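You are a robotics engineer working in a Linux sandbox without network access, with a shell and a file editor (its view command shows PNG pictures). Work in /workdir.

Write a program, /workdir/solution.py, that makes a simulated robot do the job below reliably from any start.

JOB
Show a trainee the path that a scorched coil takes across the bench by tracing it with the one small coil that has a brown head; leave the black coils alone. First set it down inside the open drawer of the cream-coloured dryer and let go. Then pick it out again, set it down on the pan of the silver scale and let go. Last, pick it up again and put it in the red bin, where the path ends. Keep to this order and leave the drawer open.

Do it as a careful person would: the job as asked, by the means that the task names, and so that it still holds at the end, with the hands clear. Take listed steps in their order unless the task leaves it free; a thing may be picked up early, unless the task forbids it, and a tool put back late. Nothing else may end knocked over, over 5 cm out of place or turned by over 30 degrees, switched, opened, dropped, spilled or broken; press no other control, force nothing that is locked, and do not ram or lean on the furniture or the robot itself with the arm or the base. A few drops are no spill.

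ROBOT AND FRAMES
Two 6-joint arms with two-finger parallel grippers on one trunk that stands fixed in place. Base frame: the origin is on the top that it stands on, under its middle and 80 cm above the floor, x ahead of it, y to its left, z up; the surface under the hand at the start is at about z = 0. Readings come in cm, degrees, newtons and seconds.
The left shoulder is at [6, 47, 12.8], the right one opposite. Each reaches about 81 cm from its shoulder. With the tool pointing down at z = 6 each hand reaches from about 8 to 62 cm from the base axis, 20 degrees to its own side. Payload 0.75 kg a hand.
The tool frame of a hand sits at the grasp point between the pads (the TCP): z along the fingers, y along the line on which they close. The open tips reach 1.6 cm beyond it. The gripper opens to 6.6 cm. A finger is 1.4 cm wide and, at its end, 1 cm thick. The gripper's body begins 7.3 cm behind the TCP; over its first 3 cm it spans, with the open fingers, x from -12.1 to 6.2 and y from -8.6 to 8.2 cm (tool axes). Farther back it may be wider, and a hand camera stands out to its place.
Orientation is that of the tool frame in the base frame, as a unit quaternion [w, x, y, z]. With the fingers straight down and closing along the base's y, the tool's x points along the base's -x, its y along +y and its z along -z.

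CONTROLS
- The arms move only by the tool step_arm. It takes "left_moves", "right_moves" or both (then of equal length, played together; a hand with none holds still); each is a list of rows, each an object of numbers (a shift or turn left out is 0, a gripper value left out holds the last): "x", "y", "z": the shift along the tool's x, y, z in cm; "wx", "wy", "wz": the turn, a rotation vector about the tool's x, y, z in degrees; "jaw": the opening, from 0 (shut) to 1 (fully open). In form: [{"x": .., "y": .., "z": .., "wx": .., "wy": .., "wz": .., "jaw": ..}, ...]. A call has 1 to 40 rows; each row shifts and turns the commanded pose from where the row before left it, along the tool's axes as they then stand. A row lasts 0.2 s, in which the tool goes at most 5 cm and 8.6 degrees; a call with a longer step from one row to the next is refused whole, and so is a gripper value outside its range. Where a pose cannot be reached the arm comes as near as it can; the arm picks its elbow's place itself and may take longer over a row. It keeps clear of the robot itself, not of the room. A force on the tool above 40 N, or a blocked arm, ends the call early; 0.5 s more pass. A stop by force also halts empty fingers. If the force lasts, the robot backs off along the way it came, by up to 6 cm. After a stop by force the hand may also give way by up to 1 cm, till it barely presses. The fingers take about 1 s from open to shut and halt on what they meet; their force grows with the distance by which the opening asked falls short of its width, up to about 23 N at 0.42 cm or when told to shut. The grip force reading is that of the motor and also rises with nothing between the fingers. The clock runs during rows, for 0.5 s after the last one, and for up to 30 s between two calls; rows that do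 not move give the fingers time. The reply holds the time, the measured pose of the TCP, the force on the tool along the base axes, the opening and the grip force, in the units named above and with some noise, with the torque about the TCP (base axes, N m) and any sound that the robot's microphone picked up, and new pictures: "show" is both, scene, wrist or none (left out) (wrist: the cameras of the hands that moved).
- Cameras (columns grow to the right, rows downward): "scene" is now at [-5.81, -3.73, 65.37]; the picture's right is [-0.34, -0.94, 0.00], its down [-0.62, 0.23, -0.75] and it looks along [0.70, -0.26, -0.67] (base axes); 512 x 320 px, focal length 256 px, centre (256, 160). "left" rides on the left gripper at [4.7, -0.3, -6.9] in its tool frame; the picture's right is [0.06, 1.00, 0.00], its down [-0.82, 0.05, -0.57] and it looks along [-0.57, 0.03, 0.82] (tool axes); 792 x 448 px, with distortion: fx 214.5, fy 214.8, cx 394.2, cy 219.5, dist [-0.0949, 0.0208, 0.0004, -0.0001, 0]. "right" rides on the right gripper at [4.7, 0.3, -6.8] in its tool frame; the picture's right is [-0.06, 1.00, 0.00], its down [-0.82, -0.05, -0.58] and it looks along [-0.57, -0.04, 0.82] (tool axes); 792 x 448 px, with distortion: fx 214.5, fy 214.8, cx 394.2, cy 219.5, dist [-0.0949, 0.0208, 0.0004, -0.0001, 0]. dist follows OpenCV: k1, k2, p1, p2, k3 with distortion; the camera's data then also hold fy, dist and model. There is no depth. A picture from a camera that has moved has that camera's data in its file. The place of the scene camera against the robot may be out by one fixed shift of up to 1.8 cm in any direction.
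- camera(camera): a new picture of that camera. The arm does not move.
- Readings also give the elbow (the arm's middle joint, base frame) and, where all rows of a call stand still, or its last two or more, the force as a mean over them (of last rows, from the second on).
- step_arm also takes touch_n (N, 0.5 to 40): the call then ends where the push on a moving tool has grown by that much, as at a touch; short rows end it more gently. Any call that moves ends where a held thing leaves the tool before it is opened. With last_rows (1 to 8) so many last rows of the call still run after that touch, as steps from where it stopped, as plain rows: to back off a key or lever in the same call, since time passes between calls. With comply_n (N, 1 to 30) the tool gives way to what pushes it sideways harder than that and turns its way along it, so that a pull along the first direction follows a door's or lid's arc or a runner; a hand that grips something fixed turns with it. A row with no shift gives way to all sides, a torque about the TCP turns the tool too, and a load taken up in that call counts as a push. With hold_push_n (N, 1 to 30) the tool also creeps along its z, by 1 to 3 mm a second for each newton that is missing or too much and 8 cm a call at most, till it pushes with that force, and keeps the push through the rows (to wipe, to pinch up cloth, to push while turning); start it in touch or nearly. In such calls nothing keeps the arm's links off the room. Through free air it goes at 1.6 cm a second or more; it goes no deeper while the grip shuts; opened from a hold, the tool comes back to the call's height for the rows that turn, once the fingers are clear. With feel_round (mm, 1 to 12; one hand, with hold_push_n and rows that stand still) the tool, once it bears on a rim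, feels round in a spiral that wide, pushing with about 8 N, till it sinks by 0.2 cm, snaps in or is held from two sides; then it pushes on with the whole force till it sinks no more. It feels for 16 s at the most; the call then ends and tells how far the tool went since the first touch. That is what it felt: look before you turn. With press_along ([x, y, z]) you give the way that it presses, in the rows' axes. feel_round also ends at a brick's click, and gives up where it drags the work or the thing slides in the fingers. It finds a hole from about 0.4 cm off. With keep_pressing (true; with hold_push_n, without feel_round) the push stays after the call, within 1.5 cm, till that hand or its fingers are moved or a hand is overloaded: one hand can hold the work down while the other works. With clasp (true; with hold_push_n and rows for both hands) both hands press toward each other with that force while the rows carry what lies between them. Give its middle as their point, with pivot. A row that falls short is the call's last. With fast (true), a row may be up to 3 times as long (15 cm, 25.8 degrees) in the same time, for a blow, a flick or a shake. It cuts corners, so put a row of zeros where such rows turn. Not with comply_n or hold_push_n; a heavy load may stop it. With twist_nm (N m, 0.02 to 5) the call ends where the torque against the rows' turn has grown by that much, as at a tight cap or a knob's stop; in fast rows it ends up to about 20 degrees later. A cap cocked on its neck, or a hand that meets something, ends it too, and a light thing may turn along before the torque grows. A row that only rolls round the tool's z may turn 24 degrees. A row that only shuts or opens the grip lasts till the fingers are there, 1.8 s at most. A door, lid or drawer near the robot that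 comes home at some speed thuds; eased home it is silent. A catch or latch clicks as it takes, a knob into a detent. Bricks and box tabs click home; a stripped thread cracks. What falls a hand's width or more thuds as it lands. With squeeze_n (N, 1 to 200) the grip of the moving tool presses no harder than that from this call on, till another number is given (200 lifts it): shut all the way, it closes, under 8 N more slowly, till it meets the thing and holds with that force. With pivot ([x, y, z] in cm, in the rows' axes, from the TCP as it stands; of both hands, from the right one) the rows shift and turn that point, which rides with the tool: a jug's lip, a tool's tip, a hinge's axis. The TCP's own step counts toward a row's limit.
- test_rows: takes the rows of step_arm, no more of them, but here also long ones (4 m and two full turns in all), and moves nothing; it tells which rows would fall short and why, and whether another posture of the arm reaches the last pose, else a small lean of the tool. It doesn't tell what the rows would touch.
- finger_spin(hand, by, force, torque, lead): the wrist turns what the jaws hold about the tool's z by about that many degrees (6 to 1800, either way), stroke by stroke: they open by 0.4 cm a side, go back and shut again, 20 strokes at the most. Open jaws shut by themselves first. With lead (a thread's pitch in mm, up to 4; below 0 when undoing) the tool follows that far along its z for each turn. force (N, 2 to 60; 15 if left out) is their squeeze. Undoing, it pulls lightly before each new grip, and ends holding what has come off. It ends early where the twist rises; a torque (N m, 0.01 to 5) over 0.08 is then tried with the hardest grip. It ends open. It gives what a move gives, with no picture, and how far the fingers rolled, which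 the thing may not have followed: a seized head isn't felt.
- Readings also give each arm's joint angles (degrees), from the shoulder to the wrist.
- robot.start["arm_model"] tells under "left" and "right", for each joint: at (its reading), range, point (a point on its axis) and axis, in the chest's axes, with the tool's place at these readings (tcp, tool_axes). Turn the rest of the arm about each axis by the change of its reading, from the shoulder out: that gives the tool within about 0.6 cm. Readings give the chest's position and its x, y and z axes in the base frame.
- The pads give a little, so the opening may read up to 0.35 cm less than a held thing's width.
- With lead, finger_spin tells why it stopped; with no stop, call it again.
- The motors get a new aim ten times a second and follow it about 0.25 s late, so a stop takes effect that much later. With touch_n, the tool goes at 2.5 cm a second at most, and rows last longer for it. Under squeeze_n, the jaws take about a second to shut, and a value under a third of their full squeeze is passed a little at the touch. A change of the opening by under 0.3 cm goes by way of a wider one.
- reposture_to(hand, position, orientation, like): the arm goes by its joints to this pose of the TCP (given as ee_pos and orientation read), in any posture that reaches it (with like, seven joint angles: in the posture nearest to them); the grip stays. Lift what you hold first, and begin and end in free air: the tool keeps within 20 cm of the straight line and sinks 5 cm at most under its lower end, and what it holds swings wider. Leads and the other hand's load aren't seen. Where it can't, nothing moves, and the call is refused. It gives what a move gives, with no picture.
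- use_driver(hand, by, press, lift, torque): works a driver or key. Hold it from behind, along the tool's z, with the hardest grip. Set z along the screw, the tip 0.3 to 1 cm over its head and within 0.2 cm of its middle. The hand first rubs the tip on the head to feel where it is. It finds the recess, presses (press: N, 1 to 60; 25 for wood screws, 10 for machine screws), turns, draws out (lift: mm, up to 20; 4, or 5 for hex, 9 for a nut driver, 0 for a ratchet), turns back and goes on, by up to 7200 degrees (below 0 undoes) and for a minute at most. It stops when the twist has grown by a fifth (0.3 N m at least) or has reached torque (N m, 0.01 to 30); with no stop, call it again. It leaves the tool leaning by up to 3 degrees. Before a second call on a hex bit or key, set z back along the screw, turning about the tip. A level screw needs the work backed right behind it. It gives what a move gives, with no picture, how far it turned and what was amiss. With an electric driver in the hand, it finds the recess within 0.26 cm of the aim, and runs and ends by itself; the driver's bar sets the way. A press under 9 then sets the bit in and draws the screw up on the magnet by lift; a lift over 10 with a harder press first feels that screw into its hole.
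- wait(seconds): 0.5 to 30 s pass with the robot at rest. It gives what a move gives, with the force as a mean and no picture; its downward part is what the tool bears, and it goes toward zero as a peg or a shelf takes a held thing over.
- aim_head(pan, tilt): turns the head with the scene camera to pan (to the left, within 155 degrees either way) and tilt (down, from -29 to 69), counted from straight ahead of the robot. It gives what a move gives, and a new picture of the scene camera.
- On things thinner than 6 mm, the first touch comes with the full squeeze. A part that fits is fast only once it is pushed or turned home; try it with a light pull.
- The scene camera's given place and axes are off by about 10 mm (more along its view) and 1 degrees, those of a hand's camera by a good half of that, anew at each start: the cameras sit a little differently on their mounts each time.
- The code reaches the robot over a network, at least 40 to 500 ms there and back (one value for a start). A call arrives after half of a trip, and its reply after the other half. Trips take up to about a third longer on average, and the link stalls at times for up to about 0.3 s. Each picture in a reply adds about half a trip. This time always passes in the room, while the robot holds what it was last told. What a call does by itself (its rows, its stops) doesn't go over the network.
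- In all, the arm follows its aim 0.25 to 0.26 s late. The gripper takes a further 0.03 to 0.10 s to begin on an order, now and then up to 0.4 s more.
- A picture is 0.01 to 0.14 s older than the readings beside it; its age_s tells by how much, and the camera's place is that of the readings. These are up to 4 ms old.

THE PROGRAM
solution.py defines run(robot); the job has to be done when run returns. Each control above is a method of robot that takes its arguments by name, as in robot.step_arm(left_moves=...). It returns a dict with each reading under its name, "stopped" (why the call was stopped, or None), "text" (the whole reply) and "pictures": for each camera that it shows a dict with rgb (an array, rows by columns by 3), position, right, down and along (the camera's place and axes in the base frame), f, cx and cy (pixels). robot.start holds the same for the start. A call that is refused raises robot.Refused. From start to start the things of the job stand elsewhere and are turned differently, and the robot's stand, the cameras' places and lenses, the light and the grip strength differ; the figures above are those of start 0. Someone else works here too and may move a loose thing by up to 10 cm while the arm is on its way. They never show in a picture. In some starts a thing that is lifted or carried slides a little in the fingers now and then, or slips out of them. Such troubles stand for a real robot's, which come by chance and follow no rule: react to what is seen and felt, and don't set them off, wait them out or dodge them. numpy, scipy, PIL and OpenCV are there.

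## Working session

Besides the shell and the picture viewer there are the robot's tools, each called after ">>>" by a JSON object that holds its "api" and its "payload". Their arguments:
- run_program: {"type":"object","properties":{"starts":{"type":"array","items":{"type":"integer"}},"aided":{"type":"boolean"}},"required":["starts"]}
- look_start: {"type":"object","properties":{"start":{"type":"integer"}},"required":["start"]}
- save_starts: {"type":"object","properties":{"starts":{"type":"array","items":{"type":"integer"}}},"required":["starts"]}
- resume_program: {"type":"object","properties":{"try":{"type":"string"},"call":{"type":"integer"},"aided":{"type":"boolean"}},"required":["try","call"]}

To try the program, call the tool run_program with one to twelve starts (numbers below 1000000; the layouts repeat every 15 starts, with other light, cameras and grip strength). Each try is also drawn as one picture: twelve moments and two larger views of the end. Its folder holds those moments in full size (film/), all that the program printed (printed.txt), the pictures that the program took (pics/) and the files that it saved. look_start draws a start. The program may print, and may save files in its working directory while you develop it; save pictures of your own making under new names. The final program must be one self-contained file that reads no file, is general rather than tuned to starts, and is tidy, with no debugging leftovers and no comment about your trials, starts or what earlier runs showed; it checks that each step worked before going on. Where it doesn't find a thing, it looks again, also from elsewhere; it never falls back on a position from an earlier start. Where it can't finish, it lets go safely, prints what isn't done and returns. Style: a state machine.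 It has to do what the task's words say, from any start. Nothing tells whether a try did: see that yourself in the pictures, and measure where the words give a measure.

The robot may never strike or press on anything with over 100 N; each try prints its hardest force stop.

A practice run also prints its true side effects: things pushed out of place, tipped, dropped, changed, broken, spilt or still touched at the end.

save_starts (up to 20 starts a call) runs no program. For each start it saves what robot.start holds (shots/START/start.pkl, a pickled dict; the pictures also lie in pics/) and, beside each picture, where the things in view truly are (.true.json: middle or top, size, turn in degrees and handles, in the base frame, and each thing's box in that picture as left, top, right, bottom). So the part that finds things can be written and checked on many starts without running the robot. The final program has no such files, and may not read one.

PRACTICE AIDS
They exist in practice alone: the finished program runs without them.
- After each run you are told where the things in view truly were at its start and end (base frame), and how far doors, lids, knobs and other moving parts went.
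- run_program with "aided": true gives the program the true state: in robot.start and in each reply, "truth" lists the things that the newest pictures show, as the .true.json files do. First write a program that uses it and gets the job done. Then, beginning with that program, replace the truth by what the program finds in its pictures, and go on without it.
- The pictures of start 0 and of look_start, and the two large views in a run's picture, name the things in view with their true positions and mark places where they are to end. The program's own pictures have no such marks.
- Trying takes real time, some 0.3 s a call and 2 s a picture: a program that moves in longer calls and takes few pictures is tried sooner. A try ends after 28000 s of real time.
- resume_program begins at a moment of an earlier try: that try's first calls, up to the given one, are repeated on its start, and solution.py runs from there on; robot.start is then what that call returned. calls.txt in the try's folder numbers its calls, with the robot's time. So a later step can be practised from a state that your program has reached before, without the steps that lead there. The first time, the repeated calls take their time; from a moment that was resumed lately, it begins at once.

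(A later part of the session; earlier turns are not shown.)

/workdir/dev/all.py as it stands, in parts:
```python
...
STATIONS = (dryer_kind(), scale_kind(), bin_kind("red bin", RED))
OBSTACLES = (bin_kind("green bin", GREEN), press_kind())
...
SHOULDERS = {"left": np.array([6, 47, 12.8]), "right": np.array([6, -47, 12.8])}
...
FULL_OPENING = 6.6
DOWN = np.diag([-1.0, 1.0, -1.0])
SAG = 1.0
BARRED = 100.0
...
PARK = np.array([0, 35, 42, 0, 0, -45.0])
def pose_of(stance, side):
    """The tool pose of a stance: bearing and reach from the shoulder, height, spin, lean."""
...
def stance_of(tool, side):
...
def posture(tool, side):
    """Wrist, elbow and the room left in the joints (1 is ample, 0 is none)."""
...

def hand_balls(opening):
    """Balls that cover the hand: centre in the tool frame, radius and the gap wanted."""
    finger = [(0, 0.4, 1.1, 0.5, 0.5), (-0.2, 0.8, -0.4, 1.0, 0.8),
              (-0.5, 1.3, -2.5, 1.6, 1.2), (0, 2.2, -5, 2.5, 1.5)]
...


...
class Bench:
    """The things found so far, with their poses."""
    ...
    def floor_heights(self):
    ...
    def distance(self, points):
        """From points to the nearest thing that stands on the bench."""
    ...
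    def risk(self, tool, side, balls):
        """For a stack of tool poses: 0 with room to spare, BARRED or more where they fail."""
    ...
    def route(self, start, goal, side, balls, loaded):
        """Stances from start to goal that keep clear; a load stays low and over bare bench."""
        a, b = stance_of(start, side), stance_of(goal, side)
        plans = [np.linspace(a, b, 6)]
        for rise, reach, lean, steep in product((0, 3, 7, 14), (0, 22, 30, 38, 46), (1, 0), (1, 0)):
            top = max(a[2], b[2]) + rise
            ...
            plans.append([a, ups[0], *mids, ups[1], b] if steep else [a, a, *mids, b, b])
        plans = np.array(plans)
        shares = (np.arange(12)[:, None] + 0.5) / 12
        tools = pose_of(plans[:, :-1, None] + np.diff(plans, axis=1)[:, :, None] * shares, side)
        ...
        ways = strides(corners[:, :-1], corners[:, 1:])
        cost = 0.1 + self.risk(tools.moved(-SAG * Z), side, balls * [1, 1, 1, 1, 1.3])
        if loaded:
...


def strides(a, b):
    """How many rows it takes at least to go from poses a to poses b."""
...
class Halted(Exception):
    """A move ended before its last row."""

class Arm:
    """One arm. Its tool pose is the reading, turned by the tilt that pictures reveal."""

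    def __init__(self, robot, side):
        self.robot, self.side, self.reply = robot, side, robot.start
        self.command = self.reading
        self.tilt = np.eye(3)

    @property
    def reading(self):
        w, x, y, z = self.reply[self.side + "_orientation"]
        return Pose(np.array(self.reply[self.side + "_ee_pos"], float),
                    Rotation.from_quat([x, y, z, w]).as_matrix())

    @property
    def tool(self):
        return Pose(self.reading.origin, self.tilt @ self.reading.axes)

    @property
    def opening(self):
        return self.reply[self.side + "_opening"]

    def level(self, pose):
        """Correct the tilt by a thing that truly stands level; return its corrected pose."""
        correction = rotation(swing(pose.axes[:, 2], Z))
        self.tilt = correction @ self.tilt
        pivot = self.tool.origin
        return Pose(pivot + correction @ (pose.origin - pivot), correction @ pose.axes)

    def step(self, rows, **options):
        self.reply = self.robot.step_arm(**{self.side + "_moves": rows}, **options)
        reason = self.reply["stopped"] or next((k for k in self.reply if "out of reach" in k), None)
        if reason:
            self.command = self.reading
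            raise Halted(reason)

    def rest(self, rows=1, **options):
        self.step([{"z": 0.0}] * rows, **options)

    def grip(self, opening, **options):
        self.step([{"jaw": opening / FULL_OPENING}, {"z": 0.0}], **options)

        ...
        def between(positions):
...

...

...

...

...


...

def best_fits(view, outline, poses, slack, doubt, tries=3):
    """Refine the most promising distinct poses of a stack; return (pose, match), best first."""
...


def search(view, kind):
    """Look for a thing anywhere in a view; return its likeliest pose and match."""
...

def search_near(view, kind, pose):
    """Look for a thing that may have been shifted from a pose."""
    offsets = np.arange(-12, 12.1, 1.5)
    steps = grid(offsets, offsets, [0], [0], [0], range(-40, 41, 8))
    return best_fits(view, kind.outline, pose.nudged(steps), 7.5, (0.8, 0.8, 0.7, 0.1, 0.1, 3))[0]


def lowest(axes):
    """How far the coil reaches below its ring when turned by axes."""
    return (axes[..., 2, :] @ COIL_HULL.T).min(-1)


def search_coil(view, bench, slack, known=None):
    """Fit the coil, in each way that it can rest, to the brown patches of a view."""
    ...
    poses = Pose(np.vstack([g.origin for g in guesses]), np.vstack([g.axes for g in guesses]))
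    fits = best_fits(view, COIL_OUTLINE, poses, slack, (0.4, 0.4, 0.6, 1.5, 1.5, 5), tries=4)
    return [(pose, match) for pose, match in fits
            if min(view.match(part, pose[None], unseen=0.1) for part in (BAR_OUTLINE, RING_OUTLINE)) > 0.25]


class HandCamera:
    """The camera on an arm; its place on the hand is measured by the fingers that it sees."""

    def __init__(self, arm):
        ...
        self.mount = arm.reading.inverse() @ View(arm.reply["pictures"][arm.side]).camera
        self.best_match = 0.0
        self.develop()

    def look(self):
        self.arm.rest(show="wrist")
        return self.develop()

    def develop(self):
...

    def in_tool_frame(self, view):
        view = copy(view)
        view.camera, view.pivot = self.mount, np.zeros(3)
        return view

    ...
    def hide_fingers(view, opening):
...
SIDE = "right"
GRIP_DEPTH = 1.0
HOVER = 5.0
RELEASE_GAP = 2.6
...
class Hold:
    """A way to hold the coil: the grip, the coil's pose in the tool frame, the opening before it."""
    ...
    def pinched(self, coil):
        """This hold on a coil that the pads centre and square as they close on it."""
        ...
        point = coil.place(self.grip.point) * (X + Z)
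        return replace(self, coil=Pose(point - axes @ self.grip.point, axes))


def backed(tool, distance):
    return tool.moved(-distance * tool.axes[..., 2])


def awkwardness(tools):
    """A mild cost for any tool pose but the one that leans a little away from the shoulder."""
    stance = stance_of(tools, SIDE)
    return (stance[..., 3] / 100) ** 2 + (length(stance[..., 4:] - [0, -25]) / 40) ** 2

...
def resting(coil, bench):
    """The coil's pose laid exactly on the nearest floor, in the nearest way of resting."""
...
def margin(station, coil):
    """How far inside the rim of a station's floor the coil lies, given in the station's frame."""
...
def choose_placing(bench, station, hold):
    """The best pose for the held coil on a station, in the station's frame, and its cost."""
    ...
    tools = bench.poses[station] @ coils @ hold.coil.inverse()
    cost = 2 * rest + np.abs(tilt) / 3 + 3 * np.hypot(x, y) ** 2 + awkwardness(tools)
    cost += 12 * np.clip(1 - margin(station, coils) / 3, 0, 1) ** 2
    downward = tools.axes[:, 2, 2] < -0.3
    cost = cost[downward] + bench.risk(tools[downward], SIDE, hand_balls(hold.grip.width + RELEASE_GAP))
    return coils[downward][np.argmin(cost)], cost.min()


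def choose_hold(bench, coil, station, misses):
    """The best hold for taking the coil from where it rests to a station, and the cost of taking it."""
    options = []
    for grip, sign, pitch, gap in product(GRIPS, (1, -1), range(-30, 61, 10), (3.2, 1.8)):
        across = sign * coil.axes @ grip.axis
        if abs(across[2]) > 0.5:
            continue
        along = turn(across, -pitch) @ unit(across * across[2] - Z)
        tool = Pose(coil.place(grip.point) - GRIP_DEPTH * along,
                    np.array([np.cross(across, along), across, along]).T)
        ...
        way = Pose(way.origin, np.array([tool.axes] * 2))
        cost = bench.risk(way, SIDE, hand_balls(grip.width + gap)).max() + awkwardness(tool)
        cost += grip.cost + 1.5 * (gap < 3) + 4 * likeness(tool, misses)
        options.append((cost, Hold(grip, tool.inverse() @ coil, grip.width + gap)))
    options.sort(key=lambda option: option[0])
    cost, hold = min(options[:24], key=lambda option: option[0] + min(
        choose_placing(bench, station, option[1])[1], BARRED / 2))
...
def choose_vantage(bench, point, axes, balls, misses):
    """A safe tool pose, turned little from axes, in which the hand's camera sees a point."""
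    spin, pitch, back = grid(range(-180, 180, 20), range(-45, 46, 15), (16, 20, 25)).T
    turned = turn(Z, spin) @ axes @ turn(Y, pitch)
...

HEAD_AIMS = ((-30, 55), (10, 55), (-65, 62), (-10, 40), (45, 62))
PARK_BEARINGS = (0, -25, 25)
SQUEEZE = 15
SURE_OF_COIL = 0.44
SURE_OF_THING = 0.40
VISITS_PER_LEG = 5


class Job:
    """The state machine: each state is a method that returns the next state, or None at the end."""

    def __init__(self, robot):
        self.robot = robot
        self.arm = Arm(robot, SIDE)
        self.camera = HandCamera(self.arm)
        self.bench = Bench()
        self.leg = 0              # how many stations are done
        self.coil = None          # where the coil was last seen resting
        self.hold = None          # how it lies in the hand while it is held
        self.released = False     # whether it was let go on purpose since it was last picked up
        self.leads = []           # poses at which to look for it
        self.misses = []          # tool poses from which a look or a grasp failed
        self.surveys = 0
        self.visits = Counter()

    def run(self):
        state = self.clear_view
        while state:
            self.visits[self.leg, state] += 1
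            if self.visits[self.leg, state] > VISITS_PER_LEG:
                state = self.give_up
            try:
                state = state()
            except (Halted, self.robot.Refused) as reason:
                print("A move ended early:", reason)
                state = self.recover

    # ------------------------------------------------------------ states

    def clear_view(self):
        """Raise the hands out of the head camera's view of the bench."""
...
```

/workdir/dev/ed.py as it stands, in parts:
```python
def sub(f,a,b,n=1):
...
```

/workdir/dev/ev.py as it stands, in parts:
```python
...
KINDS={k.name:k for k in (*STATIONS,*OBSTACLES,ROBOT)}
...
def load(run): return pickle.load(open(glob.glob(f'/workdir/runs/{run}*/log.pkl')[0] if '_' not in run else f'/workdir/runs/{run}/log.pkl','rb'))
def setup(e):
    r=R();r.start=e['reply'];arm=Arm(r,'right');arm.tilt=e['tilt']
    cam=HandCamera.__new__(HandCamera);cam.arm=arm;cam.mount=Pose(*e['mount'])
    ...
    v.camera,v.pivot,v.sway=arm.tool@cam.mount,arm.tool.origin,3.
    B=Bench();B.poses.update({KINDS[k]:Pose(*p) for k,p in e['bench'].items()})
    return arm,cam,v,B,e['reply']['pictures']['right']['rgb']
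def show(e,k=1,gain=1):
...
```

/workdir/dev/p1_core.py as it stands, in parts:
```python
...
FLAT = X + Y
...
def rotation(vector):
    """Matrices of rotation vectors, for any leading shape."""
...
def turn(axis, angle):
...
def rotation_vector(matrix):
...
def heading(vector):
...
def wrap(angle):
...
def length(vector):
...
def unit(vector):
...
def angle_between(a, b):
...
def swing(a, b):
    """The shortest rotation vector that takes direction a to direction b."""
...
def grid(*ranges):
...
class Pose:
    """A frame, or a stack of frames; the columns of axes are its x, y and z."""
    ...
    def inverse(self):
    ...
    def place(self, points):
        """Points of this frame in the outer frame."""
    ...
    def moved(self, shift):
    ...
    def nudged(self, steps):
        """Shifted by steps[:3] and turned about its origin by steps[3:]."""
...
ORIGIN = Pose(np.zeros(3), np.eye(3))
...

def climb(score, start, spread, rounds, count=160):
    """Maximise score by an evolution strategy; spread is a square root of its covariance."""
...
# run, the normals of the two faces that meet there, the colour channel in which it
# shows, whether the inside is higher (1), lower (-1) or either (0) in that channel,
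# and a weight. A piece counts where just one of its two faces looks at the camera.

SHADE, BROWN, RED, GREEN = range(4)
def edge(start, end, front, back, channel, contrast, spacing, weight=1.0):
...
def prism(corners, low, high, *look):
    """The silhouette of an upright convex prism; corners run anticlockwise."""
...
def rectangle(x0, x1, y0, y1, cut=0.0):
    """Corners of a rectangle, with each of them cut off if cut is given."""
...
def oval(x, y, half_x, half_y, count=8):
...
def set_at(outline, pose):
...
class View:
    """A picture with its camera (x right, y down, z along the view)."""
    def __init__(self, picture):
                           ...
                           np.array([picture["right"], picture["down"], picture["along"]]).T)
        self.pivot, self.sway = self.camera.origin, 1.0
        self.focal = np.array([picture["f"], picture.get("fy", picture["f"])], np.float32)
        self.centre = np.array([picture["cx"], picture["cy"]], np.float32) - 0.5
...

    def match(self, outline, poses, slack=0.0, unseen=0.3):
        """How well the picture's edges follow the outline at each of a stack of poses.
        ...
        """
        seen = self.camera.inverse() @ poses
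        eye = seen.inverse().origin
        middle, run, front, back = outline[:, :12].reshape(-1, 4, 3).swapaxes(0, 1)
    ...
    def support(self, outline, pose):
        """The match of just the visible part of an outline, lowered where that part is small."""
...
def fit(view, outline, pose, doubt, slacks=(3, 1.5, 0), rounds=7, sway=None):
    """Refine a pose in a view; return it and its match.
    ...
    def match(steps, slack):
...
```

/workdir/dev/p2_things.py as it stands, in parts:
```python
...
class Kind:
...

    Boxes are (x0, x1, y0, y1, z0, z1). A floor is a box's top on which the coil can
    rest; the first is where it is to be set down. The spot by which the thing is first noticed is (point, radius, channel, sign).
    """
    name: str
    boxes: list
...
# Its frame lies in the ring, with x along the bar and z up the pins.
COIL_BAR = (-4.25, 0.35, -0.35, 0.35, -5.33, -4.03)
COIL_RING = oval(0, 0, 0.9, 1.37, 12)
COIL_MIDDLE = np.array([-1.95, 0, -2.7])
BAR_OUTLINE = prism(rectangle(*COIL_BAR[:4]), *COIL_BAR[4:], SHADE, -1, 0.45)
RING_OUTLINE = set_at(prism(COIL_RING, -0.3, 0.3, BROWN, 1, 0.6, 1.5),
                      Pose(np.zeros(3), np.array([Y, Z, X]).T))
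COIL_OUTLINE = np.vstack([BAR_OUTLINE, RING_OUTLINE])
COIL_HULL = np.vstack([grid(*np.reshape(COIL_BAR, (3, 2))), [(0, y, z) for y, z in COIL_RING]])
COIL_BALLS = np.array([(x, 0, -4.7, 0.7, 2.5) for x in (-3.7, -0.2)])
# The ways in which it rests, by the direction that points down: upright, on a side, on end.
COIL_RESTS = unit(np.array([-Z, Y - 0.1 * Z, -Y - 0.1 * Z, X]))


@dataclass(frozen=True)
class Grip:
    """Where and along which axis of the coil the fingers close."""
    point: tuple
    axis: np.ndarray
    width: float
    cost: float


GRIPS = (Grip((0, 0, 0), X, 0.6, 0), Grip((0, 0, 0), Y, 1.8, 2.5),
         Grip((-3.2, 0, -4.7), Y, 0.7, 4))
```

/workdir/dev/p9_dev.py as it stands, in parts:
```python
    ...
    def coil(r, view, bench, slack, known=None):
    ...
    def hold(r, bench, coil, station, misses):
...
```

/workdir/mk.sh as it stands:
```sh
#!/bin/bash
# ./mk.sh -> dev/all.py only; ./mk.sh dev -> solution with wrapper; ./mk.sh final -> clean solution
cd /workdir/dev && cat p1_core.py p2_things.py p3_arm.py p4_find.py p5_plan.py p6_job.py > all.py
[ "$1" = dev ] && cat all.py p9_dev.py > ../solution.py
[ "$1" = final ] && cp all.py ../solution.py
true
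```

```bash
cd /workdir && cp -r dev /tmp/dev_before_fixes && PYTHONPATH=dev python - <<'E'
from ed import *
# ---- p1
sub('p1_core.py','''        self.pivot, self.sway = self.camera.origin, 1.0
''','''        self.pivot, self.sway, self.unseen = self.camera.origin, 1.0, 0.3
''')
sub('p1_core.py','''    def match(self, outline, poses, slack=0.0, unseen=0.3):''','''    def match(self, outline, poses, slack=0.0, unseen=None):''')
sub('p1_core.py','''        seen = self.camera.inverse() @ poses
        eye''','''        unseen = self.unseen if unseen is None else unseen
        seen = self.camera.inverse() @ poses
        eye''')
sub('p1_core.py','''# shows, whether the inside is higher (1), lower (-1) or either (0) in that channel,
# and a weight.''','''# shows, how surely the inside is higher (up to 1) or lower (down to -1) in that channel,
# and a weight.''')
# ---- p2
sub('p2_things.py','''    Boxes are (x0, x1, y0, y1, z0, z1). A floor is a box's top on which the coil can
    rest; the first is where it is to be set down. The spot by which the thing is first noticed is (point, radius, channel, sign).
''','''    Boxes are (x0, x1, y0, y1, z0, z1). A floor is a box's top on which the coil can
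    rest; the first is where it is to be set down. The spot by which the thing is first
    noticed is (point, radius, channel, sign).
''')
between('p2_things.py','COIL_BAR = ',None,'''COIL_BAR = (-4.25, 0.35, -0.35, 0.35, -5.33, -4.03)
COIL_MIDDLE = np.array([-1.95, 0, -2.7])
COIL_HULL = np.vstack([grid(*np.reshape(COIL_BAR, (3, 2))),
                       [(0, y, z) for y, z in oval(0, 0, 0.9, 1.37, 12)]])
COIL_BALLS = np.array([(x, 0, -4.7, 0.7, 2.5) for x in (-3.7, -0.2)])
# The ways in which it rests, by the direction that points down: upright, on a side, on end.
COIL_RESTS = unit(np.array([-Z, Y - 0.1 * Z, -Y - 0.1 * Z, X]))
REST_COSTS = np.array([0, 1.5, 1.5, 6])


def coil_outlines(close_up):
    """The outlines of the coil's body and of its ring; from close up, pins and creases show."""
    x0, x1, y0, y1, z0, z1 = COIL_BAR
    body = [prism(rectangle(x0, x1, y0, y1), z0, z1, SHADE, -0.4 if close_up else -1, 0.45)]
    if close_up:
        body += [edge((x, 0, -3.6), (x, 0, -2.65), -side * Y, side * Y, SHADE, -0.6, 0.45, 1.5)
                 for pin in (0, -1.95, -3.9) for side, x in ((-1, pin - 0.12), (1, pin + 0.12))]
        body += [edge((x0, y, z1), (x1, y, z1), y * Y, 0 * Y, SHADE, 0, 0.45, 0.5) for y in (y0, y1)]
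    ring = prism(oval(0, 0, 0.95, 1.45, 12), -0.3, 0.3, BROWN, 1, 0.6, 1.5)
    return np.vstack(body), set_at(ring, Pose(np.zeros(3), np.array([Y, Z, X]).T))


COIL_FROM_AFAR, COIL_CLOSE_UP = coil_outlines(False), coil_outlines(True)


@dataclass(frozen=True)
class Grip:
    """Where and along which axis of the coil the fingers close, and how far beyond the TCP."""
    point: tuple
    axis: np.ndarray
    width: float
    depth: float
    cost: float


GRIPS = (Grip((0, 0, 0), X, 0.6, 1.0, 0), Grip((0, 0, 0), Y, 1.8, 1.0, 2.5),
         Grip((-1.95, 0, -4.68), X, 4.6, 1.35, 3), Grip((-3.2, 0, -4.7), Y, 0.7, 1.0, 4))
''')
# ---- p3
sub('p3_arm.py','SAG = 1.0','SAG = 1.5')
sub('p3_arm.py','''def hand_balls(opening):''','''def joint_axes(tool, side):
    """The axes about which the joints turn the hand, as columns."""
    wrist, elbow, _ = posture(tool, side)
    forearm, fingers = unit(wrist - elbow), tool.axes[..., 2]
    return np.stack([Z + 0 * wrist, unit(np.cross(Z, wrist - SHOULDERS[side])), forearm,
                     unit(np.cross(forearm, fingers)), fingers], -1)


def hand_balls(opening):''')
between('p3_arm.py','        plans = [np.linspace(a, b, 6)]','        plans = np.array(plans)','''        plans = [[a, a, a, b, b, b]]
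        for rise, reach, lean, steep in product((0, 3, 6, 10, 16), (0, 22, 30, 38, 46), (1, 0), (1, 0)):
            top = max(a[2], b[2]) + rise
            ups = [np.r_[end[:2], top, end[3:]] for end in (a, b)]
            mids = [np.r_[end[0], reach or end[1], top, end[3], lean * end[4:]] for end in (a, b)]
            plans.append([a, ups[0], *mids, ups[1], b] if steep else [a, a, *mids, b, b])
''')
sub('p3_arm.py','''        shares = (np.arange(12)[:, None] + 0.5) / 12''','''        shares = (np.arange(16)[:, None] + 0.5) / 16''')
sub('p3_arm.py','''        cost = 0.1 + self.risk(tools.moved(-SAG * Z), side, balls * [1, 1, 1, 1, 1.3])''',
'''        cost = 0.1 + 3 * self.risk(tools.moved(-SAG * Z), side, balls * [1, 1, 1, 1, 2])''')
between('p3_arm.py','class Arm:',None,'''class Arm:
    """One arm. Its tool pose is the reading, turned by the joint offsets that pictures reveal."""

    def __init__(self, robot, side):
        self.robot, self.side, self.reply = robot, side, robot.start
        self.command = self.reading
        self.offsets, self.doubt = np.zeros(5), 2.8 ** 2 * np.eye(5)

    @property
    def reading(self):
        w, x, y, z = self.reply[self.side + "_orientation"]
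        return Pose(np.array(self.reply[self.side + "_ee_pos"], float),
                    Rotation.from_quat([x, y, z, w]).as_matrix())

    @property
    def tool(self):
        return self.tilted(self.reading, self.offsets)

    @property
    def opening(self):
        return self.reply[self.side + "_opening"]

    def tilted(self, pose, offsets):
        return Pose(pose.origin, rotation(joint_axes(pose, self.side) @ offsets) @ pose.axes)

    def calibrate(self, error, noise):
        """Weigh in a turn that the tool's pose was seen to lack; return the turn that it is given."""
        axes = joint_axes(self.reading, self.side)
        doubt = self.doubt + 0.3 ** 2 * np.eye(5)
        gain = doubt @ axes.T @ np.linalg.inv(axes @ doubt @ axes.T + np.diag(np.square(noise)))
        self.offsets, self.doubt = self.offsets + gain @ error, doubt - gain @ axes @ doubt
        return rotation(axes @ gain @ error)

    def step(self, rows, **options):
        self.reply = self.robot.step_arm(**{self.side + "_moves": rows}, **options)
        if self.reply["stopped"] or strides(self.command, self.reading) > 1:
            self.command = self.reading
        if self.reply["stopped"]:
            raise Halted(self.reply["stopped"])

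    def rest(self, rows=1, **options):
        self.step([{"z": 0.0}] * rows, **options)

    def grip(self, opening, **options):
        self.step([{"jaw": opening / FULL_OPENING}, {"z": 0.0}], **options)

    def glide(self, goal, pace, pause=0):
        """Command the tool to a stance, easing in and out, and keep still for pause rows."""
        start = stance_of(self.command, self.side)
        shares = np.linspace(0, 1, 100)
        path = pose_of(start + np.outer(shares, goal - start), self.side)
        way = np.r_[0, np.cumsum(strides(path[:-1], path[1:]) + 1e-9)]
        count = int(np.ceil(way[-1] * np.pi / 2 / pace))
        eased = (1 - np.cos(np.linspace(0, np.pi, count + 1))) / 2
        path = pose_of(start + np.outer(np.interp(eased * way[-1], way, shares), goal - start), self.side)
        steps = path[:-1].inverse() @ path[1:]
        rows = [dict(zip(("x", "y", "z", "wx", "wy", "wz"), row))
                for row in np.hstack([steps.origin, rotation_vector(steps.axes)]).tolist()]
        rows += [{"z": 0.0}] * pause
        for first in range(0, len(rows), 40):
            self.command = path[min(first + 40, count)]
            self.step(rows[first:first + 40])

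    def travel(self, stances, pace=1.0):
        """Go through the stances of true tool poses that follow the first."""
        for before, stance in zip(stances, stances[1:]):
            if np.abs(stance - before).max() > 0.01:
                goal = self.tilted(pose_of(stance, self.side), -self.offsets)
                self.glide(stance_of(goal, self.side), pace)

    def nudge(self, shift, spin=(0, 0, 0), pause=0):
        self.glide(stance_of(self.command.nudged(np.r_[shift, spin]), self.side), 0.5, pause)

    def settle(self, goal, tolerance, rounds=2):
        """Steer by the readings to a pose nearby."""
        for _ in range(rounds):
            shift = goal.origin - self.tool.origin
            spin = rotation_vector(goal.axes @ self.tool.axes.T)
            if length(shift) < tolerance and length(spin) < 5 * tolerance:
                break
            self.nudge(shift, spin)

    def sink(self, height):
        """Go on downward in small steps, at most to a height; True if the hand stops on something."""
        history = []
        while self.reading.origin[2] > height and len(history) < 80:
            self.nudge(-0.15 * Z, pause=3)
            history.append((self.reading.origin[2] - self.command.origin[2],
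                            self.reply[self.side + "_contact_force"][2]))
            stall, push = history[-1] - np.median(history[-7:], 0)
            if stall > 0.28 or stall > 0.1 and push > 2.2:
                return True
        return False
''')
# ---- p4
sub('p4_find.py','def search_coil(view, bench, slack, known=None):','def search_coil(view, bench, parts, slack, known=None):')
sub('p4_find.py','best_fits(view, COIL_OUTLINE, poses,','best_fits(view, np.vstack(parts), poses,')
sub('p4_find.py','for part in (BAR_OUTLINE, RING_OUTLINE)) > 0.25]','for part in parts) > 0.25]')
sub('p4_find.py','        view.camera, view.pivot = self.mount, np.zeros(3)\n','        view.camera, view.sway, view.unseen = self.mount, 0.0, 0.1\n')
# ---- p5
sub('p5_plan.py','GRIP_DEPTH = 1.0\n','')
sub('p5_plan.py','''        return replace(self, coil=Pose(point - axes @ self.grip.point, axes))
''','''        return replace(self, coil=Pose(point - axes @ self.grip.point, axes))

    def slid(self, steps):
        """The coil's poses after it has shifted and turned about the pinched point."""
        point = self.coil.place(self.grip.point)
        return ORIGIN.moved(point).nudged(steps) @ self.coil.moved(-point)

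    @property
    def release(self):
        return min(self.grip.width + RELEASE_GAP, FULL_OPENING)
''')
sub('p5_plan.py','cost = 2 * rest + np.abs(tilt)','cost = REST_COSTS[rest.astype(int)] + np.abs(tilt)')
sub('p5_plan.py','hand_balls(hold.grip.width + RELEASE_GAP))','hand_balls(hold.release))')
sub('p5_plan.py','range(-30, 61, 10), (3.2, 1.8)):\n        across = sign * coil.axes @ grip.axis\n','range(-30, 61, 5), (3.2, 1.8)):\n        across, opening = sign * coil.axes @ grip.axis, min(grip.width + gap, FULL_OPENING)\n')
sub('p5_plan.py','GRIP_DEPTH * along','grip.depth * along')
sub('p5_plan.py','hand_balls(grip.width + gap)).max()','hand_balls(opening)).max()')
sub('p5_plan.py','tool.inverse() @ coil, grip.width + gap)))','tool.inverse() @ coil, opening)))')
sub('p5_plan.py','options[:24]','options[:32]')
sub('p5_plan.py','(16, 20, 25)).T','(16, 20, 25, 32)).T')
E
cat > t26.py <<'E'
import sys;sys.path.insert(0,'/tmp/dev_before_fixes');sys.path.insert(0,'dev')
import pickle,numpy as np
from all import *
import all as A
print(A.__file__)
np.set_printoptions(precision=2,suppress=True,linewidth=170)
O=np.vstack(COIL_CLOSE_UP)
class R: pass
def measure(view,hold):
    shifts=(-0.6,-0.3,0,0.3,0.6)
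    steps=grid(shifts,[0],shifts,[0],range(-100,101,4),[0])
    poses=hold.slid(steps)
    promise=view.match(O,poses,3)-0.03*length(steps[:,:3])-0.0005*np.abs(steps[:,4])
    return fit(view,O,poses[np.argmax(promise)],(0.3,0.05,0.4,1,3,1),(3,1.5,0))
for s in(0,1,2,3,4,5,9,10):
    L=pickle.load(open(f'runs/009_start{s}/log.pkl','rb'));ref=None;out=[]
    for e in L['events']:
        if e['what']=='coil': ref=None
        if e['what']!='held' or len(out)>7: continue
        ref=ref or Pose(*e['known'])
        r=R();r.start=e['reply'];arm=Arm(r,'right');cam=HandCamera.__new__(HandCamera);cam.arm=arm;cam.mount=Pose(*e['mount'])
        v=View(e['reply']['pictures']['right']);v.camera=cam.mount;cam.hide_fingers(v,arm.opening);v=cam.in_tool_frame(v)
        p,m=measure(v,Hold(GRIPS[0],ref,3))
        out.append(f"{m:.2f}/{v.support(O,p):.2f} {rotation_vector(p.axes@ref.axes.T)[1]:.0f} {length(p.origin-ref.origin):.1f}")
    print(s,' | '.join(out))
E
./mk.sh; python t26.py
```

```text
/workdir/dev/all.py
0 0.34/0.38 -2 0.2 | 0.34/0.40 1 0.1 | 0.55/0.58 70 0.5 | 0.58/0.61 70 0.6 | 0.50/0.52 70 0.6 | 0.59/0.62 70 0.7 | 0.49/0.51 70 0.5 | 0.56/0.59 68 0.5
1 0.34/0.40 -0 0.5 | 0.39/0.46 -0 0.3 | 0.52/0.61 -1 0.1 | 0.51/0.62 1 0.3 | 0.41/0.49 2 0.3 | 0.35/0.42 -0 0.1
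2 0.43/0.48 -2 0.2 | 0.42/0.47 -2 0.3
3 0.31/0.35 -0 0.4 | 0.36/0.41 1 0.7 | 0.55/0.68 1 0.1 | 0.56/0.65 -2 0.3 | 0.43/0.52 -0 0.3 | 0.37/0.44 1 0.4
4 0.24/0.26 -14 0.6 | 0.28/0.33 1 0.1 | 0.48/0.58 -1 0.0 | 0.55/0.66 0 0.1 | 0.48/0.54 -1 0.6 | 0.41/0.45 -1 0.6
5 0.34/0.38 1 0.0 | 0.31/0.35 0 0.0 | 0.53/0.61 1 0.4 | 0.54/0.63 1 0.4 | 0.39/0.45 -1 0.2 | 0.40/0.46 -2 0.1
9 0.28/0.32 0 0.2 | 0.33/0.39 2 0.3 | 0.57/0.70 1 0.1 | 0.58/0.71 1 0.1 | 0.53/0.61 -4 0.0 | 0.40/0.46 -2 0.1
10 0.49/0.55 3 0.1 | 0.34/0.38 4 0.4 | 0.49/0.60 -0 0.2 | 0.53/0.65 0 0.2 | 0.38/0.46 -1 0.0 | 0.35/0.43 -0 0.1
```

```bash
cd /workdir && PYTHONPATH=dev python - <<'E'
from ed import *
between('p4_find.py','def search_near(','def lowest(','''def search_near(view, kind, pose):
    """Look for a thing that stands at a pose or has been shifted from there."""
    offsets, doubt = np.arange(-12, 12.1, 1.5), (0.7, 0.7, 0.6, 0.1, 0.1, 2.5)
    steps = grid(offsets, offsets, [0], [0], [0], range(-40, 41, 8))
    shifted, _ = best_fits(view, kind.outline, pose.nudged(steps), 7.5, doubt)[0]
    return best_of(fit(view, kind.outline, start, doubt, (slack, 3, 1.5, 0), sway=4)
                   for start, slack in ((pose, 9), (shifted, 4.5)))


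''')
sub('p4_find.py','''def best_fits(view''','''def best_of(fits):
    return max(fits, key=lambda found: found[1])


def best_fits(view''')
sub('p4_find.py','''        self.best_match = 0.0
        self.develop()
''','''        self.best_match = 0.0
        self.view = self.develop()
''')
sub('p4_find.py','''        self.arm.rest(show="wrist")
        return self.develop()
''','''        self.arm.rest(show="wrist")
        self.view = self.develop()
''')
sub('p4_find.py','''    def in_tool_frame(self, view):
        view = copy(view)
''','''    def view_in_tool_frame(self):
        view = copy(self.view)
''')
between('p6_job.py','HEAD_AIMS =',None,'''HEAD_AIMS = ((-30, 55), (10, 55), (-65, 62), (-10, 40), (45, 62))
PARK_BEARINGS = (0, -25, 25)
SQUEEZE = 15
SURE_OF_COIL = 0.44
SURE_OF_HOLD = 0.30
SURE_OF_THING = 0.40
VISITS_PER_LEG = 6


class Job:
    """The state machine: each state is a method that returns the next state, or None at the end."""

    def __init__(self, robot):
        self.robot = robot
        self.arm = Arm(robot, SIDE)
        self.camera = HandCamera(self.arm)
        self.bench = Bench()
        self.leg = 0              # how many stations are done
        self.coil = None          # where the coil was last seen resting
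        self.chosen = None        # how it is meant to lie in the hand
        self.hold = None          # how it lies in the hand while it is held
        self.released = False     # whether it has just been set down on the station
        self.leads = []           # poses at which to look for it
        self.misses = []          # tool poses from which a look or a grasp failed
        self.surveys = 0
        self.visits = Counter()

    def run(self):
        state = self.clear_view
        while state:
            self.visits[self.leg, state] += 1
            if self.visits[self.leg, state] > VISITS_PER_LEG:
                state = self.give_up
            try:
                state = state()
            except (Halted, self.robot.Refused) as reason:
                print("A move ended early:", reason)
                state = self.recover

    # ------------------------------------------------------------ states

    def clear_view(self):
        """Raise the hands out of the head camera's view of the bench."""
        for arm in (Arm(self.robot, "left"), self.arm):
            if arm.tool.origin[1] < 30:
                start = stance_of(arm.tool, arm.side)
                raised = np.r_[start[0], min(start[1], 45), PARK[2] + 4, start[3], PARK[4:]]
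                arm.travel([start, raised, PARK])
        return self.survey

    def park(self):
        """Move the hand aside for another survey, each time to another side."""
        self.move_to(pose_of(np.r_[PARK_BEARINGS[self.surveys % len(PARK_BEARINGS)], PARK[1:]], SIDE))
        return self.survey

    def survey(self):
        """Find the things on the bench, and leads to the coil, with the head camera."""
        aims = HEAD_AIMS if self.surveys else HEAD_AIMS[:2]
        self.surveys += 1
        views = [View(self.robot.aim_head(pan=pan, tilt=tilt)["pictures"]["scene"]) for pan, tilt in aims]
        for kind in STATIONS + OBSTACLES:
            pose, match = best_of(search(view, kind) for view in views)
            if match > SURE_OF_THING:
                self.bench.poses[kind] = levelled(pose)
        if not all(station in self.bench.poses for station in STATIONS):
            return self.park
        if self.hold:
            return self.carry
        fits = [found for view in views for found in search_coil(view, self.bench, COIL_FROM_AFAR, 1.5)]
        self.leads = []
        for pose, _ in sorted(fits, key=lambda found: -found[1]):
            if len(self.leads) < 3 and all(length(pose.origin - lead.origin) > 6 for lead in self.leads):
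                self.leads.append(pose)
        if self.coil:
            self.leads += [self.upright_at(self.bench.poses[station].origin) for station in STATIONS]
        return self.find_coil

    def find_coil(self):
        """Follow the leads with the hand's camera until it sees the coil."""
        while self.leads:
            lead = resting(self.leads.pop(0), self.bench)
            hold, _ = choose_hold(self.bench, lead, self.station, [])
            axes = self.arm.tool.axes if self.released else (lead @ hold.coil.inverse()).axes
            tried = []
            while len(tried) < 2:
                tried.append(choose_vantage(self.bench, lead.place(COIL_MIDDLE - Z), axes, self.balls(), tried))
                self.move_to(tried[-1])
                if self.sight_coil(lead):
                    return self.check
        return self.park

    def check(self):
        """Count a station as done if the coil has been set down on it."""
        counts = self.released or self.station is STATIONS[-1]
        self.released = False
        if counts and length(self.coil.origin - self.bench.poses[self.station].origin) < 20:
            self.locate_station()
            coil = self.bench.poses[self.station].inverse() @ self.coil
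            above_floor = coil.origin[2] + lowest(coil.axes) - self.station.floors[0][5]
            if margin(self.station, coil) > -0.5 and abs(above_floor) < 1.5:
                print("The coil is in its place at the", self.station.name)
                self.leg, self.misses = self.leg + 1, []
        return self.approach if self.leg < len(STATIONS) else self.finish

    def approach(self):
        """Choose a hold and bring the open fingers round the coil, steering by sight."""
        planned = self.coil
        self.chosen, cost = choose_hold(self.bench, resting(planned, self.bench), self.station, self.misses)
        if cost >= BARRED:
            print("There is no room for the hand at the coil")
            return self.look_again()
        self.arm.grip(self.chosen.opening)
        self.move_to(backed(self.coil @ self.chosen.coil.inverse(), HOVER + 2))
        for back, tolerance in ((HOVER, 0.6), (2, 0.3), (0, 0.25)):
            if not self.sight_coil(self.coil):
                self.misses.append(self.arm.tool)
                return self.look_again()
            if strides(self.coil, planned) > 2.5 or length(self.coil.origin - planned.origin) > 3:
                self.withdraw()
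                return self.approach
            self.arm.settle(backed(self.coil @ self.chosen.coil.inverse(), back), tolerance)
        return self.grasp

    def grasp(self):
        """Close on the coil, lift it and make sure that it came along."""
        if not self.sight_coil(self.coil):
            self.misses.append(self.arm.tool)
            return self.look_again()
        hold = self.chosen.pinched(self.arm.tool.inverse() @ self.coil)
        if length(hold.coil.origin - self.chosen.coil.origin) > 1.5:
            return self.look_again()
        self.arm.grip(0, squeeze_n=SQUEEZE)
        self.hold = hold
        if abs(self.arm.opening - hold.grip.width) < 0.45:
            self.arm.nudge(5 * Z)
            if self.holding():
                return self.carry
        self.misses.append(self.arm.tool)
        return self.lost

    def carry(self):
        """Take the coil to where the hand's camera sees the station, and measure both afresh."""
        tried = []
        for _ in range(4):
            before = self.bench.poses[self.station]
            placing, _ = choose_placing(self.bench, self.station, self.hold)
            axes = (before @ placing @ self.hold.coil.inverse()).axes
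            point = before.origin + (self.station.floors[0][5] + 1) * Z
            vantage = choose_vantage(self.bench, point, axes, self.balls(), tried)
            self.move_to(vantage)
            if not self.sight_hold():
                return self.lost
            if not self.locate_station():
                tried.append(vantage)
            elif length(self.bench.poses[self.station].origin - before.origin) < 5:
                return self.set_down
        return self.park

    def set_down(self):
        """Lower the coil onto the station until it rests there, and let go."""
        placing, cost = choose_placing(self.bench, self.station, self.hold)
        if cost >= BARRED:
            print("The", self.station.name, "is out of the hand's reach")
            return self.give_up
        planned = self.bench.poses[self.station] @ placing @ self.hold.coil.inverse()
        self.move_to(planned.moved(6 * Z))
        if not self.sight_hold():
            return self.lost
        if not self.locate_station():
            return self.carry
        goal = self.bench.poses[self.station] @ placing @ self.hold.coil.inverse()
        if length(goal.origin - planned.origin) > 3 or strides(goal, planned) > 1.5:
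            return self.set_down
        if not self.lower(goal):
            self.arm.nudge(8 * Z)
            return self.carry if self.holding() else self.lost
        self.leads, self.released = [self.arm.tool @ self.hold.coil], True
        self.let_go()
        return self.find_coil

    def lost(self):
        """The coil is not properly in the hand: look for it underneath."""
        print("The coil is not in the hand")
        self.leads = [self.upright_at(self.arm.tool.origin), self.coil]
        self.let_go()
        return self.find_coil

    def recover(self):
        """Go on after a move that ended early."""
        self.arm.rest(4)
        if self.hold and not self.holding():
            return self.lost
        self.misses.append(self.arm.tool)
        self.arm.nudge(5 * Z)
        if self.hold:
            return self.carry
        return self.look_again() if self.coil else self.park

    def finish(self):
        with suppress(Halted, self.robot.Refused):
            self.move_to(pose_of(PARK, SIDE))
        print("The path is traced")

    def give_up(self):
        """Put the coil back where it was picked up, clear the hand and say what is left."""
        with suppress(Halted, self.robot.Refused):
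            if self.hold:
                goal = self.coil @ self.hold.coil.inverse()
                self.move_to(goal.moved(6 * Z))
                self.lower(goal)
        with suppress(Halted, self.robot.Refused):
            if self.hold:
                self.let_go()
            self.withdraw()
        print("Not done:", ", ".join("the coil to the " + station.name for station in STATIONS[self.leg:]))

    # ------------------------------------------------------------ seeing

    @property
    def station(self):
        return STATIONS[self.leg]

    def upright_at(self, point):
        """An upright coil on the highest floor under a point."""
        floor = max(height for height in self.bench.floor_heights()
                    if height == 0 or self.bench.distance(point * FLAT + (height - 0.1) * Z) < 0)
        return Pose(point * FLAT + (floor - COIL_BAR[4]) * Z, np.eye(3))

    def look_again(self):
        self.withdraw()
        self.leads.insert(0, self.coil)
        return self.find_coil

    def sight_coil(self, guess):
        """Take a picture; True if it shows the coil resting somewhere."""
        self.camera.look()
        fits = search_coil(self.camera.view, self.bench, COIL_CLOSE_UP, 4.5, guess)
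        if fits and fits[0][1] > SURE_OF_COIL:
            self.coil = fits[0][0]
            return True
        return False

    def sight_hold(self):
        """Take a picture and follow the coil if it has slid in the fingers; False if it is gone."""
        self.camera.look()
        if not self.holding():
            return False
        coil, match = search_held(self.camera.view_in_tool_frame(), self.hold)
        change = coil @ self.hold.coil.inverse()
        slid = length(coil.origin - self.hold.coil.origin) > 0.8 or length(rotation_vector(change.axes)) > 4
        if slid and match > SURE_OF_HOLD:
            self.hold = replace(self.hold, coil=coil)
        return True

    def locate_station(self):
        """Find the station in the last picture; as it stands level, it shows how the hand is tilted."""
        before = self.bench.poses[self.station]
        pose, _ = search_near(self.camera.view, self.station, before)
        if self.camera.view.support(self.station.outline, pose) < SURE_OF_THING:
            return False
        yaw = wrap(heading(before.axes[:, 0]) - heading(pose.axes[:, 0]))
        unmoved = length(pose.origin - before.origin) < 4 and abs(yaw) < 10
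        correction = self.arm.calibrate(swing(pose.axes[:, 2], Z) + yaw * Z, (1.2, 1.2, 2 if unmoved else 1000))
        pivot = self.arm.tool.origin
        self.bench.poses[self.station] = levelled(Pose(pivot, correction) @ pose.moved(-pivot))
        return True

    def holding(self):
        return self.arm.opening > 0.12

    # ------------------------------------------------------------ handling

    def balls(self):
        return self.hold.balls() if self.hold else hand_balls(self.arm.opening)

    def move_to(self, goal):
        loaded = self.hold is not None
        self.arm.travel(self.bench.route(self.arm.tool, goal, SIDE, self.balls(), loaded), 0.7 if loaded else 1)

    def withdraw(self):
        """Draw the fingers back and up, clear of the coil."""
        self.arm.nudge(3 * Z - 4 * self.arm.tool.axes[:, 2])

    def lower(self, goal):
        """Lower the hand until the coil rests; False if it does not, or does so too high up."""
        self.arm.settle(goal.moved(3.5 * Z), 0.3)
        self.arm.settle(goal.moved(1.3 * Z), 0.3, rounds=1)
        lowest_tip = goal.origin[2] - self.hold.clearance(goal)
        rests = self.arm.sink(min(goal.origin[2] - 1.5, lowest_tip))
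        return rests and self.holding() and self.arm.tool.origin[2] < goal.origin[2] + 1.5

    def let_go(self):
        opening, self.hold = self.hold.release, None
        self.arm.grip(opening)
        self.withdraw()


def run(robot):
    Job(robot).run()
''')
sub('p6_job.py','''        lowest_tip = goal.origin[2] - self.hold.clearance(goal)
        rests = self.arm.sink(min(goal.origin[2] - 1.5, lowest_tip))
''','''        rests = self.arm.sink(goal.origin[2] - 5)
''')
sub('p1_core.py','''def climb(score''','''def levelled(pose):
    return Pose(pose.origin, turn(Z, heading(pose.axes[:, 0])))


def climb(score''')
sub('p4_find.py','''class HandCamera:''','''def search_held(view, hold):
    """Fit the coil in the tool's frame, allowing for a slide and a swing between the pads."""
    outline, shifts = np.vstack(COIL_CLOSE_UP), np.arange(-0.9, 1, 0.3)
    steps = grid(shifts, [0], shifts, [0], range(-100, 101, 4), [0])
    poses = hold.slid(steps)
    promise = view.match(outline, poses, 3) - 0.03 * length(steps[:, :3]) - 0.0005 * np.abs(steps[:, 4])
    return fit(view, outline, poses[np.argmax(promise)], (0.3, 0.05, 0.4, 1, 3, 1), (3, 1.5, 0))


class HandCamera:''')
E
cat > dev/p9_dev.py <<'E'


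# ---- development wrapper
import pickle, time as _time
np.set_printoptions(precision=1, suppress=True, linewidth=170)
_EV = []
def _f(p):
    return f"{p.origin} yaw {heading(p.axes[:,0]):.0f} tilt {angle_between(p.axes[:,2],Z):.0f}"
def _truth(job):
    for t in job.arm.reply.get('truth', []):
        if t['name'] == 'coil part' and t['centre'][2] < 25 and t['centre'][1] < 30: return f"TRUE {t['centre']} {t['yaw']} {t.get('tilt')}"
    return ''
def _rec(job, what, **kw):
    r = job.arm.reply
    _EV.append(dict(what=what, reply=r, offsets=job.arm.offsets.copy(), mount=(job.camera.mount.origin, job.camera.mount.axes),
        bench={k.name: (p.origin, p.axes) for k, p in job.bench.poses.items()}, **kw))
_LOG = []
def say(*a):
    _LOG.append(' '.join(str(x) for x in a))
def _wrap():
    for name in 'clear_view park survey find_coil check approach grasp carry set_down lost recover finish give_up'.split():
        def make(f, name):
            def g(self):
                say(f"== {name} leg {self.leg} t {self.arm.reply['time']} call {_N[0]} stance {stance_of(self.arm.tool,SIDE)} op {self.arm.opening} {_truth(self)}")
                _SEQ.append(name); _JOB[:] = [self]
                return f(self)
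            g.__name__ = name
            return g
        setattr(Job, name, make(getattr(Job, name), name))
    G = globals()
    def spy(name, show):
        f = G[name]
        def g(*a, **k):
            r = f(*a, **k); show(r, *a, **k); return r
        G[name] = g
    def coil(r, view, bench, parts, slack, known=None):
        say(f'  search_coil #{len(_EV)}', [f"{m:.2f}" for _, m in r], _f(r[0][0]) if r else '', r[0][0].place(COIL_MIDDLE+[0,0,.7]) if r else '', _truth(_JOB[0]) if slack > 2 else '')
        if slack > 2: _rec(_JOB[0], 'coil', known=known and (known.origin, known.axes), fits=[(p.origin, p.axes, m) for p, m in r])
    spy('search_coil', coil)
    spy('search', lambda r, view, kind: say('  search', kind.name, f"{r[1]:.2f}", r[0] and _f(r[0])))
    spy('choose_vantage', lambda r, *a: say('  vantage', stance_of(r, SIDE)))
    def hold(r, bench, coil, station, misses):
        p, c = choose_placing(bench, station, r[0])
        say('  hold', r[0].grip.width, f"{r[0].opening:.1f} cost {r[1]:.1f}", stance_of(coil @ r[0].coil.inverse(), SIDE), f"-> {c:.1f} tilt {angle_between(p.axes[:,2],Z):.0f}", stance_of(bench.poses[station] @ p @ r[0].coil.inverse(), SIDE))
    spy('choose_hold', hold)
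    def near(r, view, kind, before):
        job = _JOB[0]
        say(f"  locate #{len(_EV)} {kind.name} {r[1]:.2f} sup {view.support(kind.outline,r[0]):.2f} {_f(r[0])} lean {swing(r[0].axes[:,2],Z)} was {_f(before)} offsets {job.arm.offsets}")
        _rec(job, 'locate', station=kind.name, fit=(r[0].origin, r[0].axes, r[1]))
    spy('search_near', near)
    def held(p, view, hold):
        job = _JOB[0]; b = hold.coil
        say(f"  held #{len(_EV)} {p[1]:.2f} {p[0].origin} was {b.origin} turn {rotation_vector(p[0].axes @ b.axes.T)} now {_f(job.arm.tool @ p[0])} old {_f(job.arm.tool @ b)}", _truth(job))
        _rec(job, 'held', known=(b.origin, b.axes), fit=(p[0].origin, p[0].axes, p[1]))
    spy('search_held', held)
    st = Arm.step
    def step(self, rows, **o):
        c = self.command; _N[0] += 1
        try: st(self, rows, **o)
        finally: say(f"      step n={len(rows)} t {self.reply['time']} at {np.round(self.reading.origin,2).tolist()} err {np.round(self.reading.origin-c.origin,2).tolist()} rot {rotation_vector(self.reading.axes@c.axes.T)} F {self.reply[self.side+'_contact_force']} op {self.opening}", self.reply['stopped'] or '', [(k, v) for k, v in self.reply.items() if 'sound' in k or 'heard' in k or 'reach' in k] or '')
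    Arm.step = step
_SEQ, _JOB, _N = [], [], [0]
_wrap()
def _hook(job): pass
#HOOK
def run(robot):
    t0 = _time.time(); job = Job(robot); heads = []
    aim = robot.aim_head
    class Proxy:
        def __getattr__(s, k): return getattr(robot, k)
        def aim_head(s, **k):
            _N[0] += 1; r = aim(**k); heads.append(r); return r
    job.robot = Proxy(); _hook(job)
    try: job.run()
    finally:
        print(' '.join(s[:4] for s in _SEQ), f"| {job.arm.reply['time']} s, real {_time.time()-t0:.0f}")
        open('trace.txt', 'w').write('\n'.join(_LOG))
        pickle.dump(dict(start=robot.start, heads=heads, events=_EV), open('log.pkl', 'wb'))
E
python - <<'E'
import sys;sys.path.insert(0,'/workdir/dev')
from ed import *
sub('ev.py',"arm.tilt=e['tilt']","arm.offsets=e['offsets'] if 'offsets' in e else np.linalg.lstsq(joint_axes(arm.reading,'right'),rotation_vector(e['tilt']),rcond=None)[0]")
sub('ev.py',"class R: pass","class R: pass\nCOIL_OUTLINE=np.vstack(COIL_CLOSE_UP)")
sub('ev.py',"    B=Bench();","    cam.view=v;B=Bench();")
E
./mk.sh dev; python -m pyflakes dev/all.py 2>/dev/null; cat > t27.py <<'E'
import sys,time;sys.path.insert(0,'dev')
from ev import *
rng=np.random.default_rng(int(sys.argv[1]))
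for s in map(int,sys.argv[1:]):
    L=load(f'009_start{s}');out=[]
    for e in L['events']:
        if e['what'] not in('locate','refit') or len(out)>9: continue
        arm,cam,v,B,rgb=setup(e);k=KINDS[e['station']];p0=B.poses[k];ref=Pose(*e['fit'][:2])
        a=rng.uniform(0,6.28);d=np.array([np.cos(a),np.sin(a),0])
        t0=time.time();p,m=search_near(v,k,p0.moved(9*d));t1=time.time()-t0
        q,mq=search_near(v,k,Pose(p0.origin+24*d,turn(Z,70)@p0.axes))
        out.append(f"{k.name[:3]} {v.support(k.outline,p):.2f} d{length(p.origin-ref.origin):.1f} F{v.support(k.outline,q):.2f}")
    print(s,' | '.join(out),f'{t1:.1f}s',flush=True)
E
python t27.py 0 1 2 3 > /tmp/a.txt & python t27.py 4 5 9 10; wait; cat /tmp/a.txt
```

```text
4 dry 0.37 d10.7 F0.52 | dry 0.53 d0.2 F0.47 | dry 0.48 d0.1 F0.38 | dry 0.61 d0.0 F0.24 | sca 0.43 d0.1 F0.41 | sca 0.52 d0.1 F0.33 | sca 0.57 d0.0 F0.60 | red 0.50 d0.5 F0.35 | red 0.70 d0.1 F0.00 | red 0.61 d0.0 F0.00 2.1s
5 dry 0.42 d18.7 F0.41 | dry 0.47 d0.2 F0.00 | dry 0.49 d0.3 F0.44 | dry 0.62 d0.1 F0.32 | sca 0.50 d0.2 F0.00 | sca 0.53 d0.3 F0.37 | sca 0.49 d0.2 F0.22 | red 0.68 d0.1 F0.00 | red 0.66 d0.1 F0.33 | red 0.71 d0.0 F0.00 2.7s
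9 dry 0.29 d8.4 F0.32 | dry 0.57 d0.1 F0.28 | dry 0.53 d0.8 F0.36 | dry 0.61 d0.0 F0.22 | sca 0.47 d0.3 F0.15 | sca 0.54 d0.1 F0.46 | sca 0.65 d0.0 F0.00 | red 0.59 d0.1 F0.31 | red 0.70 d0.0 F0.00 | red 0.68 d0.1 F0.00 1.8s
10 dry 0.50 d14.5 F0.49 | dry 0.47 d0.2 F0.47 | dry 0.45 d0.3 F0.36 | dry 0.51 d0.2 F0.42 | sca 0.49 d0.1 F0.53 | sca 0.48 d0.1 F0.53 | sca 0.55 d0.1 F0.43 | red 0.65 d0.1 F0.00 | red 0.69 d0.0 F0.00 | red 0.70 d0.0 F0.00 1.5s
0 dry 0.38 d1.6 F0.34 | dry 0.59 d0.1 F0.28 | dry 0.54 d0.2 F0.34 | dry 0.64 d0.0 F0.29 | sca 0.48 d0.2 F0.59 | sca 0.56 d0.0 F0.63 | sca 0.47 d0.1 F0.42 | sca 0.56 d0.0 F0.28 | sca 0.48 d0.4 F0.42 | sca 0.56 d0.5 F0.51 1.7s
1 dry 0.00 d6.6 F0.00 | dry 0.53 d0.1 F0.38 | dry 0.53 d0.1 F0.21 | dry 0.56 d0.0 F0.30 | sca 0.49 d0.1 F0.55 | sca 0.58 d0.5 F0.31 | sca 0.54 d0.1 F0.42 | red 0.67 d0.1 F0.00 | red 0.72 d0.0 F0.00 | red 0.68 d0.1 F0.00 2.6s
2 dry 0.00 d6.1 F0.00 | dry 0.49 d0.1 F0.26 | dry 0.50 d0.4 F0.43 | dry 0.64 d0.0 F0.24 | sca 0.50 d22.6 F0.44 | sca 0.49 d1.9 F0.00 | sca 0.50 d1.9 F0.68 | sca 0.48 d0.9 F0.56 | sca 0.48 d20.7 F0.40 1.9s
3 dry 0.52 d1.0 F0.50 | dry 0.52 d0.0 F0.23 | dry 0.44 d0.0 F0.52 | dry 0.62 d0.1 F0.29 | sca 0.47 d0.2 F0.39 | sca 0.53 d0.2 F0.35 | sca 0.53 d0.1 F0.33 | red 0.67 d0.1 F0.00 | red 0.71 d0.1 F0.00 | red 0.73 d0.1 F0.00 1.7s
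```

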